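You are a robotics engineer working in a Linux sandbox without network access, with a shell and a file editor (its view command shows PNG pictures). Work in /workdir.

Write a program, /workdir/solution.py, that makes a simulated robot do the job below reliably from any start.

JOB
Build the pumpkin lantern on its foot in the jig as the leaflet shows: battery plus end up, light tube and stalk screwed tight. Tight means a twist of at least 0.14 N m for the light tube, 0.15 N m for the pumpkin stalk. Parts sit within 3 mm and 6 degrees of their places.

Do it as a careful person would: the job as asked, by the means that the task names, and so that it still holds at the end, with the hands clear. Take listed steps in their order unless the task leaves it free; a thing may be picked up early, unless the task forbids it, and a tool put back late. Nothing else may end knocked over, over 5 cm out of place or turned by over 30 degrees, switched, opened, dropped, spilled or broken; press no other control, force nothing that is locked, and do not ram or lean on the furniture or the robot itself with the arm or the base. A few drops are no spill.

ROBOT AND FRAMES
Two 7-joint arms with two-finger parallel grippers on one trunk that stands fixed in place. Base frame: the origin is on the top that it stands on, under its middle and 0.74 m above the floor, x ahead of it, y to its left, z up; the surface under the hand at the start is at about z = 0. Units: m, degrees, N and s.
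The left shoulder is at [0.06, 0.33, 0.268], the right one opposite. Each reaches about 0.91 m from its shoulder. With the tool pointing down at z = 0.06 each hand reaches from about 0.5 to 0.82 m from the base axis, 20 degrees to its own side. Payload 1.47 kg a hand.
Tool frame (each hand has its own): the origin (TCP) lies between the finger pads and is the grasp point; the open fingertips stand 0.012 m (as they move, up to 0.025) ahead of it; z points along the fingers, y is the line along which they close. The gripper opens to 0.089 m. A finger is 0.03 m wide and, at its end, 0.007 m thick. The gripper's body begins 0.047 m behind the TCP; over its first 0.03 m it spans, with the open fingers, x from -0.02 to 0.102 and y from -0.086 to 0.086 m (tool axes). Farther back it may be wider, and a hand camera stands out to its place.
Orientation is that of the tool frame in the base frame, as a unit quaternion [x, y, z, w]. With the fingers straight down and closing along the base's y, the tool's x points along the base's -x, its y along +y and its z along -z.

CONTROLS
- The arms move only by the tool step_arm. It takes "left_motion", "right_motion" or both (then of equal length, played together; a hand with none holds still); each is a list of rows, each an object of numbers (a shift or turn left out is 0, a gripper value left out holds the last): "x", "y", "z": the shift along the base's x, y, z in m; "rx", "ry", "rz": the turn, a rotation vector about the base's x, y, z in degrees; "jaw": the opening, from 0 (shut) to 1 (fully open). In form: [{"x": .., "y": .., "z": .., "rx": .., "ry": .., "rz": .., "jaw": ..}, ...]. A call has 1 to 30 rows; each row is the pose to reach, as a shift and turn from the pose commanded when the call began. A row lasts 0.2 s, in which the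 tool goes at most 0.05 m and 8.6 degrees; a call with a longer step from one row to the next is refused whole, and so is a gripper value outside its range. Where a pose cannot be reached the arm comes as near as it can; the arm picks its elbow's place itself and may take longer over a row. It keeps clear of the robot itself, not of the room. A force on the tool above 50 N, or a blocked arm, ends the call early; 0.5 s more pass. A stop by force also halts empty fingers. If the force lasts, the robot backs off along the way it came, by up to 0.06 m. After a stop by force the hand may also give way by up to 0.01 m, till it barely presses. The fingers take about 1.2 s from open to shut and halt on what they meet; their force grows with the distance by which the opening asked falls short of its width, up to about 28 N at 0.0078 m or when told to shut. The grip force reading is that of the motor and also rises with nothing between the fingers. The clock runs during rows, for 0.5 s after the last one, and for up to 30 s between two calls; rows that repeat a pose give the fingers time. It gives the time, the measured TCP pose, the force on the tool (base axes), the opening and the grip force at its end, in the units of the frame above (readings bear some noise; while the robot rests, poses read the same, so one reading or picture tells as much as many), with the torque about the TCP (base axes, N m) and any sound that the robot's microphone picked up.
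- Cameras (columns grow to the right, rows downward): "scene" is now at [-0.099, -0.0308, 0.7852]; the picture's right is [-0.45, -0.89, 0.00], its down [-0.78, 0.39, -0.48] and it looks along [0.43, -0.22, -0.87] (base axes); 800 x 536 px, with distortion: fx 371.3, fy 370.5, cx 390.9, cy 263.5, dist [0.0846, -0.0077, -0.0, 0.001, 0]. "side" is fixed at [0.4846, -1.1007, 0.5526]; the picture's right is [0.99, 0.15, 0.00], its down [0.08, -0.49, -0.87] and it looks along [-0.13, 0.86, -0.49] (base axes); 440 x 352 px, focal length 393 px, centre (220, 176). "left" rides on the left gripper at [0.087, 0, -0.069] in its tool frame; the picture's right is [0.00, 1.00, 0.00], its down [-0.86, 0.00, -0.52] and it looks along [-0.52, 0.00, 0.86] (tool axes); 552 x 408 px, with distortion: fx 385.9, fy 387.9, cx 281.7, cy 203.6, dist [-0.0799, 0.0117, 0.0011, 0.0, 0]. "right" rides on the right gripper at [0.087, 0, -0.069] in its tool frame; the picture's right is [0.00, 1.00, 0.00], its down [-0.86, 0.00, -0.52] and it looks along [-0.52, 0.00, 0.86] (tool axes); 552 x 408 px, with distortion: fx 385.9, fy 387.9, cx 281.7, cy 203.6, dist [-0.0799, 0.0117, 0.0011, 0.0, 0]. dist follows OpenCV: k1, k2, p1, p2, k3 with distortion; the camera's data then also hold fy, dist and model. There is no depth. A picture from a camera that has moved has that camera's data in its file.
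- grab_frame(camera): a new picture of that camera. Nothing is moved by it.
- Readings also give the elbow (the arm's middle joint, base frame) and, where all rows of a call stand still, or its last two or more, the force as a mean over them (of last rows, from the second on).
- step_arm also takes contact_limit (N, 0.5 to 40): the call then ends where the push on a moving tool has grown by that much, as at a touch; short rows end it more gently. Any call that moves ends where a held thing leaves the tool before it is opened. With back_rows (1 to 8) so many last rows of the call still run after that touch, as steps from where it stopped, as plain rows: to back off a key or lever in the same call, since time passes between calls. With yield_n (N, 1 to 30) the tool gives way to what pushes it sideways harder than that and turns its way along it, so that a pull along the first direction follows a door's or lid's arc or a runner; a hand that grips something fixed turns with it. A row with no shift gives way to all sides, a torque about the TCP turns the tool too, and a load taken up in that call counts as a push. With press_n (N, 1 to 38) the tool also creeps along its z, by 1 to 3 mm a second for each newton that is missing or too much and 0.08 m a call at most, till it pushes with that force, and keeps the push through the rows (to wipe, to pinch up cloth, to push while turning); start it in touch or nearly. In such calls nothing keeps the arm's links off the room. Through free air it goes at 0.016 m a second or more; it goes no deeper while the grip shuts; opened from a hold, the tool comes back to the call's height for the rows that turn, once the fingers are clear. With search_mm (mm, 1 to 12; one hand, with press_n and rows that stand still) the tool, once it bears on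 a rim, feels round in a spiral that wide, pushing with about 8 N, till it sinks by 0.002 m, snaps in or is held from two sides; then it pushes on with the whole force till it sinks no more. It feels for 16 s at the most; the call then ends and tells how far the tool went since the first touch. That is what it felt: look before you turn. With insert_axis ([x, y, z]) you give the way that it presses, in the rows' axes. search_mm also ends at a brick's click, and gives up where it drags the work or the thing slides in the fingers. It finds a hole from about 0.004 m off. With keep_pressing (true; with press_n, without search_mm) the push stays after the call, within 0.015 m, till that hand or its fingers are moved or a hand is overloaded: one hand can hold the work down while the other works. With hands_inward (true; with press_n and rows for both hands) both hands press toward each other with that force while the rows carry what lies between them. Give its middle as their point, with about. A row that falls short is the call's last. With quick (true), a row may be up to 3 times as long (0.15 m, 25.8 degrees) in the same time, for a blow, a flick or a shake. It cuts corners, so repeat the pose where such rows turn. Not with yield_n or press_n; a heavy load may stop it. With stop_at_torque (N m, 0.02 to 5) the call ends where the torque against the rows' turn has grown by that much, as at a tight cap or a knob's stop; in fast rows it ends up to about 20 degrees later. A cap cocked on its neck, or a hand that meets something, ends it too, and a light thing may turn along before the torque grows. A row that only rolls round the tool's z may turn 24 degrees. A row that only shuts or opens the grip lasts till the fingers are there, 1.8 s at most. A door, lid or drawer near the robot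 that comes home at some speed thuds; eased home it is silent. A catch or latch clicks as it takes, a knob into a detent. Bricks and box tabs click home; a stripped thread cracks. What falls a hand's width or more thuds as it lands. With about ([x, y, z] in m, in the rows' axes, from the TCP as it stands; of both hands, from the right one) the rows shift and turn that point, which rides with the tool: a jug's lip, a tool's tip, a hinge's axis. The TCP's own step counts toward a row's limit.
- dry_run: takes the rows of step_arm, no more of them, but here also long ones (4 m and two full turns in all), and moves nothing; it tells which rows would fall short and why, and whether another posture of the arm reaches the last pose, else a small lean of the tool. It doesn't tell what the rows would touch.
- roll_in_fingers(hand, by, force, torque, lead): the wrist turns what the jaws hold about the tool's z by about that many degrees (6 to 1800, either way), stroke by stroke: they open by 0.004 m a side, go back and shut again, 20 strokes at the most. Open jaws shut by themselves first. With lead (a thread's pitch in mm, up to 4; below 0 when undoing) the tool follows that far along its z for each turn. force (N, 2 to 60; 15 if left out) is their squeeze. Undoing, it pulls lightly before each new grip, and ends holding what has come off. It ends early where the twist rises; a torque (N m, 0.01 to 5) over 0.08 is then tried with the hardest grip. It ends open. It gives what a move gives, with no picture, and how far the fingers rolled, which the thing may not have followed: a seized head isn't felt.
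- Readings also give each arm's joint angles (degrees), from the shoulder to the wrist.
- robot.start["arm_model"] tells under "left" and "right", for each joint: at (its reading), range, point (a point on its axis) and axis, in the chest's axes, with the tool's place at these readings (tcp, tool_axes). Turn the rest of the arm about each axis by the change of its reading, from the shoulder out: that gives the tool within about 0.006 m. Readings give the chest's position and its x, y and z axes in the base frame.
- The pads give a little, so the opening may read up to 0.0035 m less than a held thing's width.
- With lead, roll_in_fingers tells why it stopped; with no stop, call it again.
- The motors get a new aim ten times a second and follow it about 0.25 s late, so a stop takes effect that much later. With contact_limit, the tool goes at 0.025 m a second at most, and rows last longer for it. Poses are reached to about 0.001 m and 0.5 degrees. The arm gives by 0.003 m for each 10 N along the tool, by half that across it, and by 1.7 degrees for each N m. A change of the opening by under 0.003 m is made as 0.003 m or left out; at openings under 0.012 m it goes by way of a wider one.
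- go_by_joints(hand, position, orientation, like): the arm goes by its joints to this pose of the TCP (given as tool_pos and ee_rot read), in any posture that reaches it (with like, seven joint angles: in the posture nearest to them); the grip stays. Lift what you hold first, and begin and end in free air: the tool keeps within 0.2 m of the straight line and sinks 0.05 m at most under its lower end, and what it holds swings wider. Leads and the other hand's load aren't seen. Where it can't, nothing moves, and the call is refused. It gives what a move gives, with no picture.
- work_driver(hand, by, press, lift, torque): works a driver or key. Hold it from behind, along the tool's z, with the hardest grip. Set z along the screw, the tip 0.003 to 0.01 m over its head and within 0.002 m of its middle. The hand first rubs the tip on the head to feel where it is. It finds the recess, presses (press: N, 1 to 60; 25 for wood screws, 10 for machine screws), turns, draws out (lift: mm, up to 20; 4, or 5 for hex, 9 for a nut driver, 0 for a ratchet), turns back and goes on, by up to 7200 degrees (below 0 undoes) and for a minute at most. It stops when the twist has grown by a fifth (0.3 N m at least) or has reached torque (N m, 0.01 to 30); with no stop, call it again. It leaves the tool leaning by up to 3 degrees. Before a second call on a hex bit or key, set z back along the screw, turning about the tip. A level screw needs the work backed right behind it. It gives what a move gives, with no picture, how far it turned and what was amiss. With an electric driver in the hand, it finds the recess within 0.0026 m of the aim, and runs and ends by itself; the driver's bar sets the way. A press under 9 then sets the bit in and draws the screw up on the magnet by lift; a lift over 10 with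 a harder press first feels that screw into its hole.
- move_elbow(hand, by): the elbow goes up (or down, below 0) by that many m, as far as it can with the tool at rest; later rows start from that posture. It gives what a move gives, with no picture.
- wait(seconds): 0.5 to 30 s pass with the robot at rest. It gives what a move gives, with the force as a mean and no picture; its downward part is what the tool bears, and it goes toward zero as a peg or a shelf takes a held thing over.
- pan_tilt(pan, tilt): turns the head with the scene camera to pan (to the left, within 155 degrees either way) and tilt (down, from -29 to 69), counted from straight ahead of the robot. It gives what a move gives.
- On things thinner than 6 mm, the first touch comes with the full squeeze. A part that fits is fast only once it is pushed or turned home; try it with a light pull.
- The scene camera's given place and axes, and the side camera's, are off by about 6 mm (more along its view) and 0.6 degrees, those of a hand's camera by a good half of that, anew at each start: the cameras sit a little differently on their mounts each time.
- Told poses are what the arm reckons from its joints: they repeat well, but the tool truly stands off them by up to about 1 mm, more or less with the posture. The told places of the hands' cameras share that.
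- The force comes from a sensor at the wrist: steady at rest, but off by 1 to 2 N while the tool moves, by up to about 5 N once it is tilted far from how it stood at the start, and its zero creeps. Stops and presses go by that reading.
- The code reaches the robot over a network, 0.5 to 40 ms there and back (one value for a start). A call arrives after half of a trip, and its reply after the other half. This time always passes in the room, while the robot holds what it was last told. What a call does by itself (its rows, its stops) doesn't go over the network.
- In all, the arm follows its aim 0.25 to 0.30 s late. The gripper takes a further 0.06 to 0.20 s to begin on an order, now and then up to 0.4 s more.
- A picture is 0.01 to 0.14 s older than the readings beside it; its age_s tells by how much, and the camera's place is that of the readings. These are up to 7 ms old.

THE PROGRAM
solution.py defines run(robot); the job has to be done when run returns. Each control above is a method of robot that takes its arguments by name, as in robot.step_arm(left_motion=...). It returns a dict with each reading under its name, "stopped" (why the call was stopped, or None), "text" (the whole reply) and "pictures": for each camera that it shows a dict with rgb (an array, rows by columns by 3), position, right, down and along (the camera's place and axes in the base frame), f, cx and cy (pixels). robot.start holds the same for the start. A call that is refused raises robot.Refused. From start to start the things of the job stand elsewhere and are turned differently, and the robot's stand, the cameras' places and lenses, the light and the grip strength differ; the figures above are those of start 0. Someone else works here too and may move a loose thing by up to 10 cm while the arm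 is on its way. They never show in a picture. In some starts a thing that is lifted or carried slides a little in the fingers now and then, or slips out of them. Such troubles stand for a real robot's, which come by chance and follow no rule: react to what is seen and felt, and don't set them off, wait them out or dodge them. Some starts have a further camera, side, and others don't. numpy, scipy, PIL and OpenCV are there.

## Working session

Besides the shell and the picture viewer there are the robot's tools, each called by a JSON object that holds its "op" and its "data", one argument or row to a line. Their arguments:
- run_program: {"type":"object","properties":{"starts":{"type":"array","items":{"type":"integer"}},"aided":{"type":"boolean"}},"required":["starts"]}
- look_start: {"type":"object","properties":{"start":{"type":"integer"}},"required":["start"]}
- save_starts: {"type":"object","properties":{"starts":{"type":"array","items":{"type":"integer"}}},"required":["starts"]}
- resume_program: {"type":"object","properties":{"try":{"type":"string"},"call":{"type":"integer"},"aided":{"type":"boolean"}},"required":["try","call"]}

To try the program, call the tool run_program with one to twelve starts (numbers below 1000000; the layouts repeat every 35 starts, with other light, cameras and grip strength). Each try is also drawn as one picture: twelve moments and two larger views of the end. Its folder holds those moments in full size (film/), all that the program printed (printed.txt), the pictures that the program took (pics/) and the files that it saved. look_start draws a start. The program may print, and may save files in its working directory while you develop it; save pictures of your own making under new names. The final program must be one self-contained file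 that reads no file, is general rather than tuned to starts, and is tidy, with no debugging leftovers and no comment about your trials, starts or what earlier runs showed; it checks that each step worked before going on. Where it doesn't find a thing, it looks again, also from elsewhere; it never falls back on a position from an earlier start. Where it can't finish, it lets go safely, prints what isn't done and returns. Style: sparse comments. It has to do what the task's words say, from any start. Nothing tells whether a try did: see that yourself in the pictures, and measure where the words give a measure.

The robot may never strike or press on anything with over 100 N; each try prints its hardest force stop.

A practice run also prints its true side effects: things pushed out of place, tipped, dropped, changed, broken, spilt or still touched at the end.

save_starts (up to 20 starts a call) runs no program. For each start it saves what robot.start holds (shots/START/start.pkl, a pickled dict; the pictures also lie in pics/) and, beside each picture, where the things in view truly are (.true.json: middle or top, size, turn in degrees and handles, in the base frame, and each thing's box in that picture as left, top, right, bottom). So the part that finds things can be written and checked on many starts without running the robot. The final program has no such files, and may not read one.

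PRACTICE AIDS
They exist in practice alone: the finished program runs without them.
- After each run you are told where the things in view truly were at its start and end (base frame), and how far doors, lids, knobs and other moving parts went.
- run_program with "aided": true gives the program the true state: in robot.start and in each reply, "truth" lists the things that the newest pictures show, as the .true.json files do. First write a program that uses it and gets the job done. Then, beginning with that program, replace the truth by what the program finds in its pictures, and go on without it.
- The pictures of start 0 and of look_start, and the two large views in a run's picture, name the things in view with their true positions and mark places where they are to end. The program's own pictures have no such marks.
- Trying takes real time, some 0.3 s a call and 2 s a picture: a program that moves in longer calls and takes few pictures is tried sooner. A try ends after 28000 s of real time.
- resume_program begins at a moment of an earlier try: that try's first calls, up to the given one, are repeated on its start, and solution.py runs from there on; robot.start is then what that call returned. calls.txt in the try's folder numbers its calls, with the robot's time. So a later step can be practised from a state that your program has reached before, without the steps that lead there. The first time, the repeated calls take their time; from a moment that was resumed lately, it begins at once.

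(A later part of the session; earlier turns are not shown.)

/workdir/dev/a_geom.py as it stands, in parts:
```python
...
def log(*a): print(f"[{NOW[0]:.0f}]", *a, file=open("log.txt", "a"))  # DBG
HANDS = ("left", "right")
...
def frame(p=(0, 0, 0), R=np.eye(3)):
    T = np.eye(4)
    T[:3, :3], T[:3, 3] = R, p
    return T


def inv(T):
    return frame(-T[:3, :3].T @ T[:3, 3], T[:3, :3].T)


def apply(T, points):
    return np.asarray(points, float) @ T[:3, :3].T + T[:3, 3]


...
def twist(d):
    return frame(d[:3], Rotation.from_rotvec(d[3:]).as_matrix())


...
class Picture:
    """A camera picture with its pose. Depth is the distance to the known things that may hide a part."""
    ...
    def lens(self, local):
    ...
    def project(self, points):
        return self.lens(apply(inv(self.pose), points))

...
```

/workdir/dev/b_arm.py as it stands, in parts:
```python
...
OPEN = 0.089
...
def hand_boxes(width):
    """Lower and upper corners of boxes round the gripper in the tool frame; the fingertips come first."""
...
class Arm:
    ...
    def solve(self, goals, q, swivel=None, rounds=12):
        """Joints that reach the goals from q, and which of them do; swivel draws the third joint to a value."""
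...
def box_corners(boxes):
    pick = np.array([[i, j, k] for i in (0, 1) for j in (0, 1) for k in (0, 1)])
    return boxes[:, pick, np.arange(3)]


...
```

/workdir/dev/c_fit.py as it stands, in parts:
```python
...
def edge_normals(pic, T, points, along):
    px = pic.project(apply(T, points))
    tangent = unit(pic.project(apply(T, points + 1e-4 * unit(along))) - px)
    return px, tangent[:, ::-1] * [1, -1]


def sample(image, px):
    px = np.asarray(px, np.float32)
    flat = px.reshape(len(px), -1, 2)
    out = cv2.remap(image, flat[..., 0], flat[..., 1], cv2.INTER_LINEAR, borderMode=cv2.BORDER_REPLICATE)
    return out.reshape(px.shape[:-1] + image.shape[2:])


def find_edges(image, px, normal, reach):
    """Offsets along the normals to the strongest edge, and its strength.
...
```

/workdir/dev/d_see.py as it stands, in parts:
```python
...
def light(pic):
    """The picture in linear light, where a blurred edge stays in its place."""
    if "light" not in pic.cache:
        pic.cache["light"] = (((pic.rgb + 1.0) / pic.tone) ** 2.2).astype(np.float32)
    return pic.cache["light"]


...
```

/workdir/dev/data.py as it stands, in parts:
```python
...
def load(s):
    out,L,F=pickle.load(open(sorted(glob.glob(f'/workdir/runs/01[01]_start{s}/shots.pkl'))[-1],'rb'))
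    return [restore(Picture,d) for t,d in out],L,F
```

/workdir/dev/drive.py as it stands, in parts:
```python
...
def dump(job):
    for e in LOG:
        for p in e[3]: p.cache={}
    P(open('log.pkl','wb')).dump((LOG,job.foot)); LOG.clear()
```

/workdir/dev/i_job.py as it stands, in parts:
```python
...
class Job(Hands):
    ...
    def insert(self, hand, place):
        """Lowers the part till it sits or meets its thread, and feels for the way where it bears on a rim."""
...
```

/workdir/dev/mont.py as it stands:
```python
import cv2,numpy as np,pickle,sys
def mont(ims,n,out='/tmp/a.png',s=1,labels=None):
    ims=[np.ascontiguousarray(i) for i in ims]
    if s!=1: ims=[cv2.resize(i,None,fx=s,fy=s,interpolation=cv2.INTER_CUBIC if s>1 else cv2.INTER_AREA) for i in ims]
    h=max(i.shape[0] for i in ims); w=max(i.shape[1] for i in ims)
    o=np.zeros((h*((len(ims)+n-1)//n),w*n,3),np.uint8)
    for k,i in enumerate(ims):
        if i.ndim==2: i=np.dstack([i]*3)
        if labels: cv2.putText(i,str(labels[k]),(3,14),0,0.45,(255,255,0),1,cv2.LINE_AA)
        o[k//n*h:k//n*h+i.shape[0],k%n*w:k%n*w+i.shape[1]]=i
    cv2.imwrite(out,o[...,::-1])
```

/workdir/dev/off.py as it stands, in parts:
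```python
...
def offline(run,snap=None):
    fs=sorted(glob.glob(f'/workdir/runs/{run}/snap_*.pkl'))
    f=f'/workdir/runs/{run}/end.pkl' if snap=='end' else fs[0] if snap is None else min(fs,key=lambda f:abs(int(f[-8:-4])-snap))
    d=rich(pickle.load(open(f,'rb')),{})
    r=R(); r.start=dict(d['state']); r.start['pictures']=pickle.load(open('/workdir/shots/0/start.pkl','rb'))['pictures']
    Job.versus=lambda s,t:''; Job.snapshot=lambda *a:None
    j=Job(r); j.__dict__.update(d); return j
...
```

```bash
cd /workdir/dev; python3 off.py 020_start0 1141 5 | tail -3; python3 - <<'E'
import sys; sys.path.insert(0,'/workdir/dev')
from off import *
j=offline('020_start0',1076); print({k:v for k,v in j.state.items() if k not in('text','truth','arm_model')})
E
```

```text
lobe [ 0.33 -0.21  0.06] q0.69 s0.95 True 0
lobe [ 0.34 -0.16  0.06] q0.73 s0.89 True 0
lobe [ 0.39 -0.14  0.06] q0.65 s0.90 True 0
{'stopped': None, 't': 1076.1, 'left_tool_pos': [0.2695, 0.4198, 0.3007], 'left_ee_rot': [0.382, 0.924, 0.001, -0.001], 'left_ft_force': [0.7, 0.0, -0.2], 'left_moment': [0.0, 0.07, 0.0], 'left_grip_width': 0.0179, 'left_gripper_force': 0.2, 'left_joint angles': [-24.6, -51.1, 1.0, 144.9, 0.6, 86.1, 111.2], 'left_elbow': [-0.1169, 0.2479, 0.4929], 'right_tool_pos': [0.3748, -0.1906, 0.1962], 'right_ee_rot': [-0.058, 0.998, -0.003, 0.003], 'right_ft_force': [-0.3, -0.1, -0.1], 'right_moment': [0.02, -0.02, -0.03], 'right_grip_width': 0.0224, 'right_gripper_force': 27.7, 'right_joint angles': [38.1, -23.1, -13.0, 144.5, -6.6, 58.2, -157.1], 'right_elbow': [0.0142, -0.3808, 0.5581], 'chest position': [-0.0, 0.0002, 0.2681], 'chest axes': [[1.0, 0.0, 0.0], [0.0, 1.0, 0.0], [0.0, 0.0, 1.0]], 'head pan, tilt': [-26.8, 61.0], 'left_mean force': [0.68, -0.09, -0.04], 'right_mean force':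 [-0.16, -0.18, 0.08], "right joints allow a turn about the tool's z of": [360.0, -20.0], 'stopped in row 11 (right hand)': "the force on the tool changed by as much as was asked; the commanded pose now lies on the row's line, as far along as the tool got", "left joints allow a turn about the tool's z of": [340.0, -40.0], 'stopped in row 6 (left hand)': "the force on the tool changed by as much as was asked; the commanded pose now lies on the row's line, as far along as the tool got", 'fingers rolled': -950.0, 'strokes': 6, 'stopped in row 7 (left hand)': "the force on the tool changed by as much as was asked; the commanded pose now lies on the row's line, as far along as the tool got", 'stopped in row 15 (right hand)': "the force on the tool changed by as much as was asked; the commanded pose now lies on the row's line, as far along as the tool got", 'stopped in row 9 (right hand)': "the force on the tool changed by as much as was asked; the commanded pose now lies on the row's line, as far along as the tool got", 'stopped in row 18 (right hand)': "the force on the tool changed by as much as was asked; the commanded pose now lies on the row's line, as far along as the tool got", 'stopped in row 4 (right hand)': "the force on the tool changed by as much as was asked; the commanded pose now lies on the row's line, as far along as the tool got", 'stopped in row 6 (right hand)': "the force on the tool changed by as much as was asked; the commanded pose now lies on the row's line, as far along as the tool got"}
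```

View /tmp/a.png

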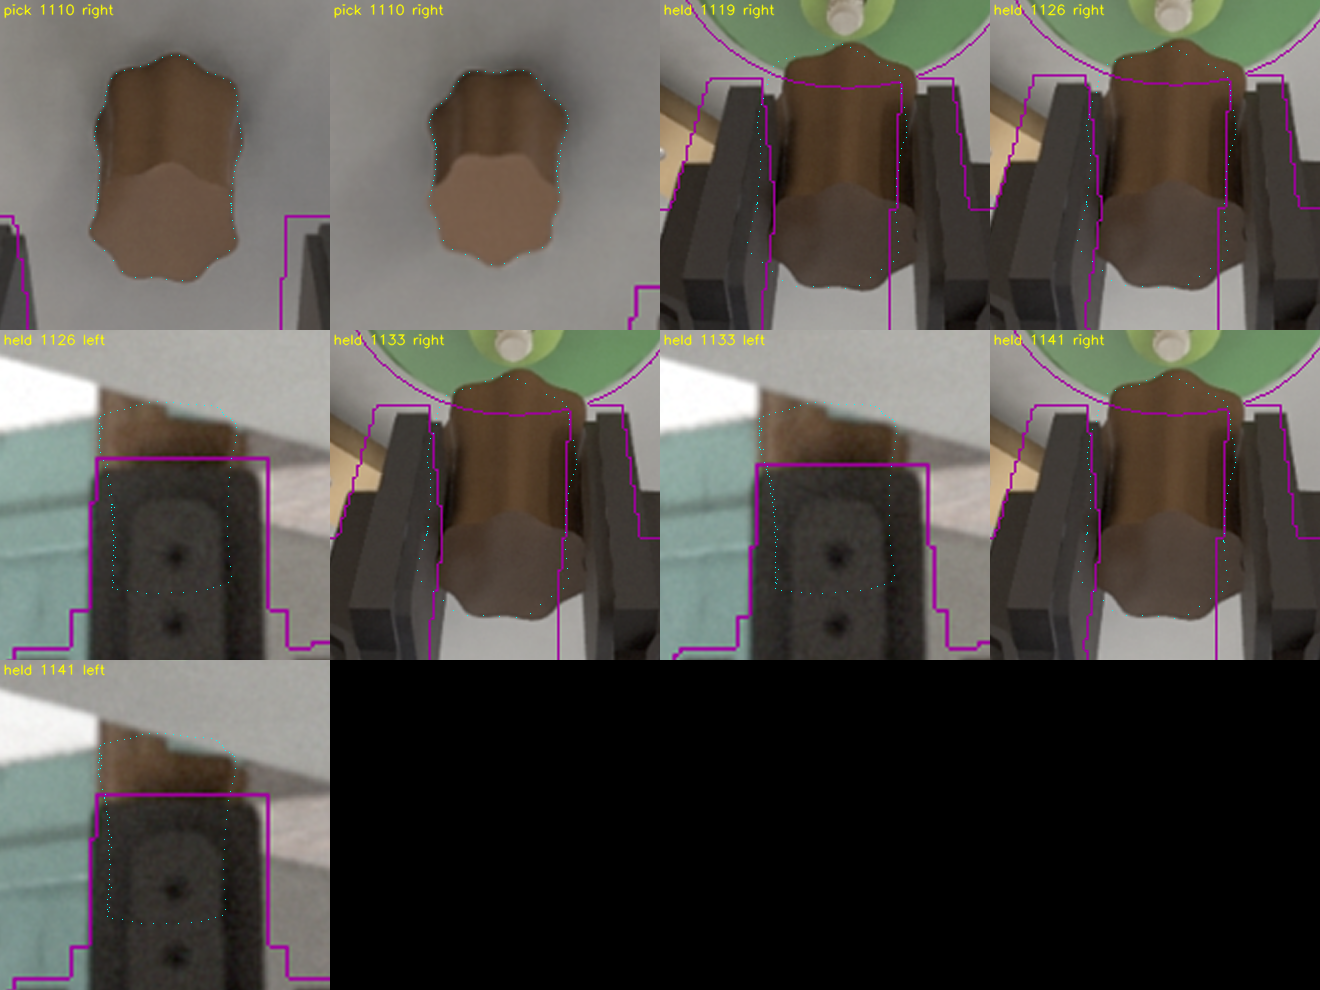

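```bash
cd /workdir/dev; cat > /tmp/t7.py <<'E'
import sys; sys.path.insert(0,'/workdir/dev')
from off import *
ims=[]
for s,h in ((0,'right'),(3,'left'),(7,'right')):
    st=pickle.load(open(f'/workdir/shots/{s}/start.pkl','rb')); p=Picture(st['pictures'][h])
    T=frame(st[h+'_tool_pos'],Rotation.from_quat(st[h+'_ee_rot']).as_matrix())
    im=(255*(p.rgb/255.)**0.6).astype(np.uint8); im=cv2.resize(im,None,fx=3,fy=3,interpolation=cv2.INTER_CUBIC)
    for c in box_corners(hand_boxes(OPEN))[:2].reshape(-1,3):
        cv2.circle(im,tuple(np.round((p.project(apply(T,c))+.5)*3-.5).astype(int)),2,(255,0,0))
    ims.append(im[600:1224])
cv2.imwrite('/tmp/a.png',np.vstack(ims)[...,::-1])
E
python3 /tmp/t7.py
```

```text
(no output)
```

View /tmp/a.png

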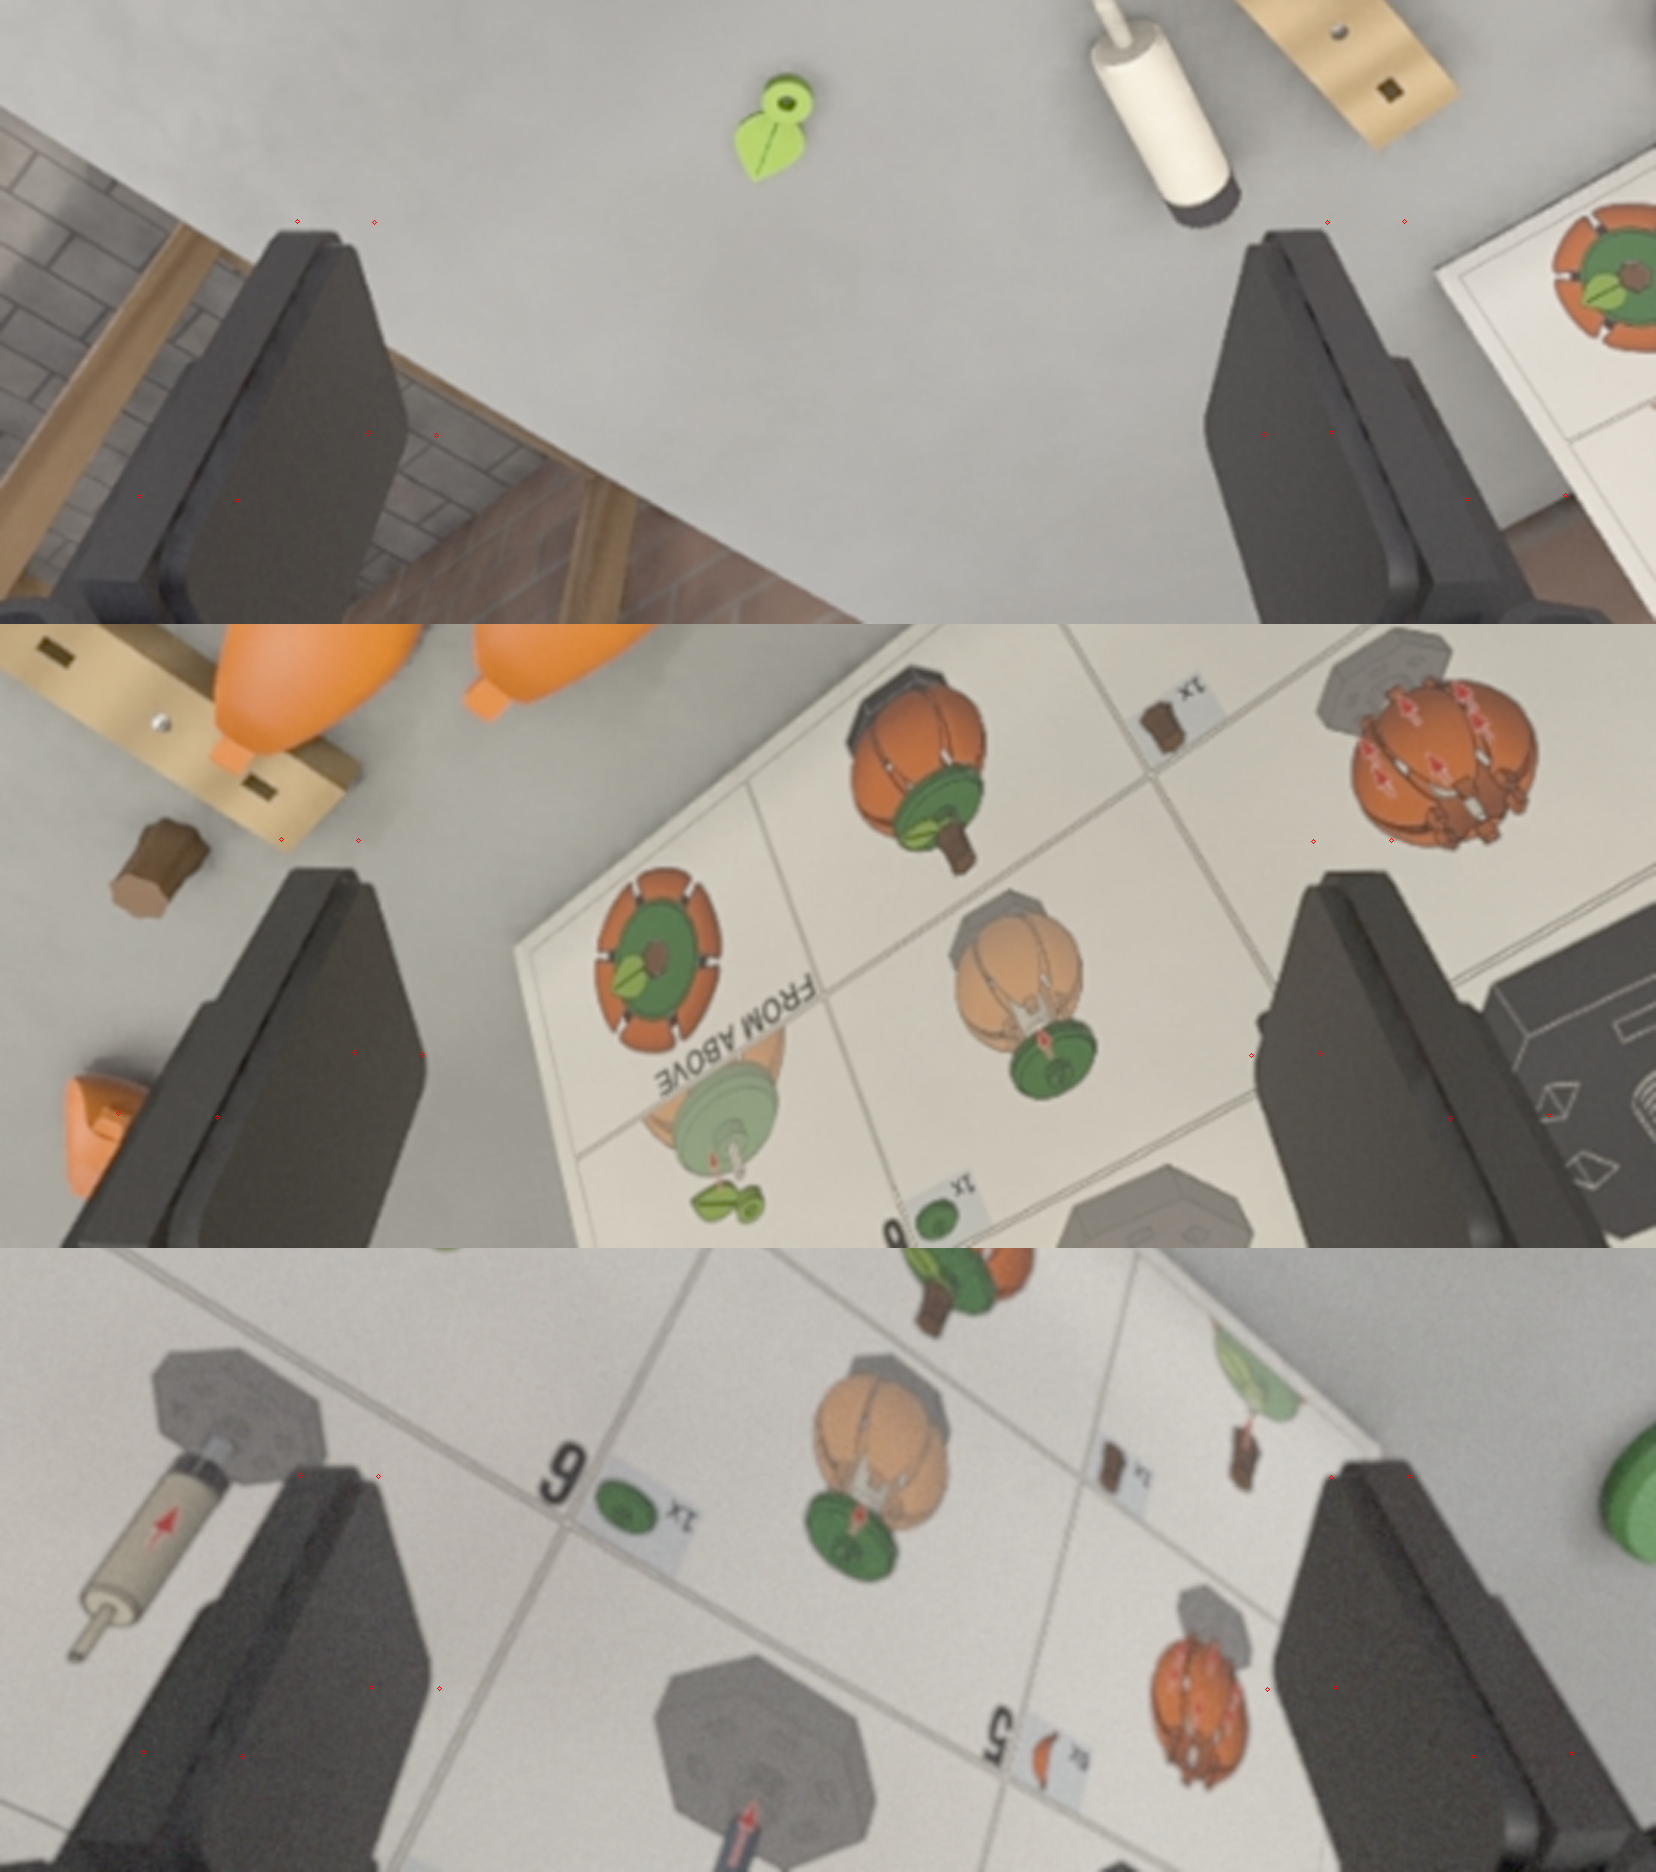

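```bash
cd /workdir/dev; cat > fit_fingers.py <<'E'
import sys; sys.path.insert(0,'/workdir/dev')
from off import *
from scipy.optimize import least_squares
def lines(g):
    z1,x2,y3,z4=g
    return np.array([[[10,44.5,z1],[-10,44.5,z1]],[[x2,44.5,6],[x2,44.5,-10]],[[15,y3,9],[15,y3,-2]],[[15,46.8,z4],[15,50,z4]]])/1000
def pts(g,n=10):
    L=lines(g); L=np.vstack([L,L*[1,-1,1]]); s=np.linspace(0,1,n)[:,None,None]
    return (L[:,0]+s*(L[:,1]-L[:,0])).reshape(-1,3),np.tile(L[:,1]-L[:,0],(n,1))
g=np.array([11.3,-14.5,51.5,12.0]); D=[]
for s in sorted(int(d) for d in os.listdir('/workdir/shots')):
    st=pickle.load(open(f'/workdir/shots/{s}/start.pkl','rb'))
    for h in HANDS:
        p=Picture(st['pictures'][h]); p.tone=np.full(3,130.); p.tool=frame(st[h+'_tool_pos'],Rotation.from_quat(st[h+'_ee_rot']).as_matrix()); p.tag=(s,h); D.append(p)
def geo(p,g):
    P,A=pts(g); px,n=edge_normals(p,p.tool,P,A)
    c=p.project(apply(p.tool,np.sign(P[:,1:2])*[0,0.047,0]+[0.003,0,-0.003])); n*=np.sign(((c-px)*n).sum(1))[:,None]; return P,px,n
for p in D:
    im=np.log(cv2.GaussianBlur(light(p)[...,1],(0,0),1)+0.03); P,px,n=geo(p,g)
    G=np.stack(np.meshgrid(np.arange(-12,12.1,0.7),np.arange(-12,12.1,0.7),np.arange(-16,16.1,2)),-1).reshape(-1,1,3)/1000
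    q=p.lens(apply(inv(p.told)@p.tool,P)-G); sc=np.clip(sample(im,q-2*n)-sample(im,q+2*n),-0.3,0.8).mean(1)
    p.m=np.r_[G[sc.argmax(),0],0,0,0]; p.sc=sc.max()
D=[p for p in D if p.sc>0.6]; print(len(D))
SIG=np.repeat([0.004,0.006],3)
for it in range(5):
    res=[]
    for p in D:
        for reach in (4,2,1.5):
            p.pose=p.told@twist(p.m); P,px,n=geo(p,g); off,st=find_edges(light(p)[...,1]**0.7,px,n,reach); ok=st>0.012; at=px+off[:,None]*n
            f=lambda x:((p.lens(apply(inv(p.told@twist(p.m+x))@p.tool,P))-at)*n).sum(1)[ok]
            x,left,H=solve(f,SIG,p.m,max(0.35,reach/3)); p.m=p.m+x
        p.obs=(at,n,ok); p.left=left
    N=len(D)
    def F(v):
        P=pts(v[:4])[0]; out=[]
        for p,m in zip(D,v[4:].reshape(-1,6)):
            at,n,ok=p.obs; r=((p.lens(apply(inv(p.told@twist(m))@p.tool,P))-at)*n).sum(1)*ok
            out+=[r/np.sqrt(1+(r/0.4)**2)/0.6,m/[0.003,0.003,0.005,0.006,0.006,0.006]]
        return np.concatenate(out)
    from scipy.sparse import lil_matrix
    S=lil_matrix((N*86,4+6*N)); S[:,:4]=1
    for i in range(N): S[86*i:86*i+86,4+6*i:10+6*i]=1
    r=least_squares(F,np.r_[g,np.concatenate([p.m for p in D])],jac_sparsity=S,x_scale='jac',max_nfev=15,diff_step=None)
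    g=r.x[:4]; M=r.x[4:].reshape(-1,6)
    for p,m in zip(D,M): p.m=m
    print(g,'mean',M.mean(0)*1000,'sd',M.std(0)*1000,'res',np.median([np.median(abs(p.left)) for p in D]))
R_=np.array([((p.lens(apply(inv(p.told@twist(p.m))@p.tool,pts(g)[0]))-p.obs[0])*p.obs[1]).sum(1) for p in D]); print(np.median(R_,0).reshape(10,8).T)
for p in D:
    if p.tag[0] in (0,1,2,3,5,6,10): print(p.tag,p.m[:3]*1000,np.degrees(p.m[3:]))
pickle.dump({p.tag:p.m for p in D},open('/tmp/fm.pkl','wb'))
E
time python3 fit_fingers.py
```

```text
103
[ 12.08 -15.1   51.78  11.5 ] mean [-0.23 -0.01  0.04  0.13  0.11  0.52] sd [2.06 1.8  4.51 0.99 1.89 3.95] res 0.11489826128574684
[ 12.29 -15.34  51.67  11.42] mean [-0.22  0.1   0.3   0.29  0.08  0.6 ] sd [2.09 1.8  4.52 1.28 2.57 4.04] res 0.08832104335605959
[ 12.28 -15.37  51.66  11.4 ] mean [-0.23  0.12  0.3   0.28  0.13  0.59] sd [2.09 1.8  4.51 1.26 2.49 4.09] res 0.07418038161492069
[ 12.28 -15.36  51.66  11.4 ] mean [-0.23  0.11  0.3   0.28  0.13  0.6 ] sd [2.09 1.8  4.51 1.25 2.51 4.08] res 0.07453346307989477
[ 12.29 -15.36  51.66  11.4 ] mean [-0.23  0.12  0.3   0.28  0.14  0.58] sd [2.09 1.8  4.51 1.26 2.49 4.09] res 0.07364856343831191
[[ 0.02  0.01  0.01  0.02  0.01  0.01 -0.02 -0.03 -0.02  0.01]
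 [-0.   -0.   -0.01  0.01 -0.   -0.01 -0.    0.04  0.1   0.42]
 [-0.04 -0.01 -0.03 -0.   -0.02  0.01  0.    0.    0.04  0.03]
 [-0.01 -0.01 -0.   -0.    0.   -0.   -0.01 -0.01 -0.   -0.  ]
 [ 0.02  0.01  0.01  0.02 -0.01 -0.    0.   -0.02 -0.03 -0.05]
 [ 0.01 -0.01 -0.02  0.    0.01  0.02  0.01  0.03  0.08  0.33]
 [-0.01  0.01 -0.    0.01  0.01 -0.01  0.01  0.01  0.01  0.01]
 [-0.    0.   -0.   -0.   -0.    0.    0.   -0.    0.    0.  ]]
(0, 'left') [-0.79 -2.67 -0.73] [0.18 0.07 0.08]
(0, 'right') [ 5.15 -1.4  -5.82] [-0.   -0.03  0.11]
(1, 'left') [-1.81  1.88  3.86] [ 0.15 -0.09 -0.37]
(1, 'right') [-1.57  2.36  1.34] [-0.12 -0.12  0.24]
(2, 'left') [-0.49  2.31  7.66] [-0.12  0.02 -0.37]
(2, 'right') [-3.98  0.2   0.13] [ 0.07 -0.5  -0.24]
(3, 'left') [ 0.08 -2.45 -1.13] [-0.01 -0.18 -0.05]
(3, 'right') [ 0.43 -2.07  1.63] [-0.03 -0.1   0.26]
(5, 'left') [0.73 1.25 1.12] [-0.02 -0.05  0.02]
(5, 'right') [-2.44  0.23 -3.52] [ 0.07 -0.02  0.18]
(6, 'left') [ 4.19 -1.36  5.31] [0.17 0.29 0.45]
(6, 'right') [ 3.37  0.89 -6.03] [-0.01 -0.07  0.  ]
(10, 'left') [4.43 0.72 5.52] [0.04 0.29 0.04]
(10, 'right') [ 4.14 -3.38 -7.02] [ 0.1   0.07 -0.42]
real	1m2.574s
user	1m0.084s
sys	0m1.404s
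```

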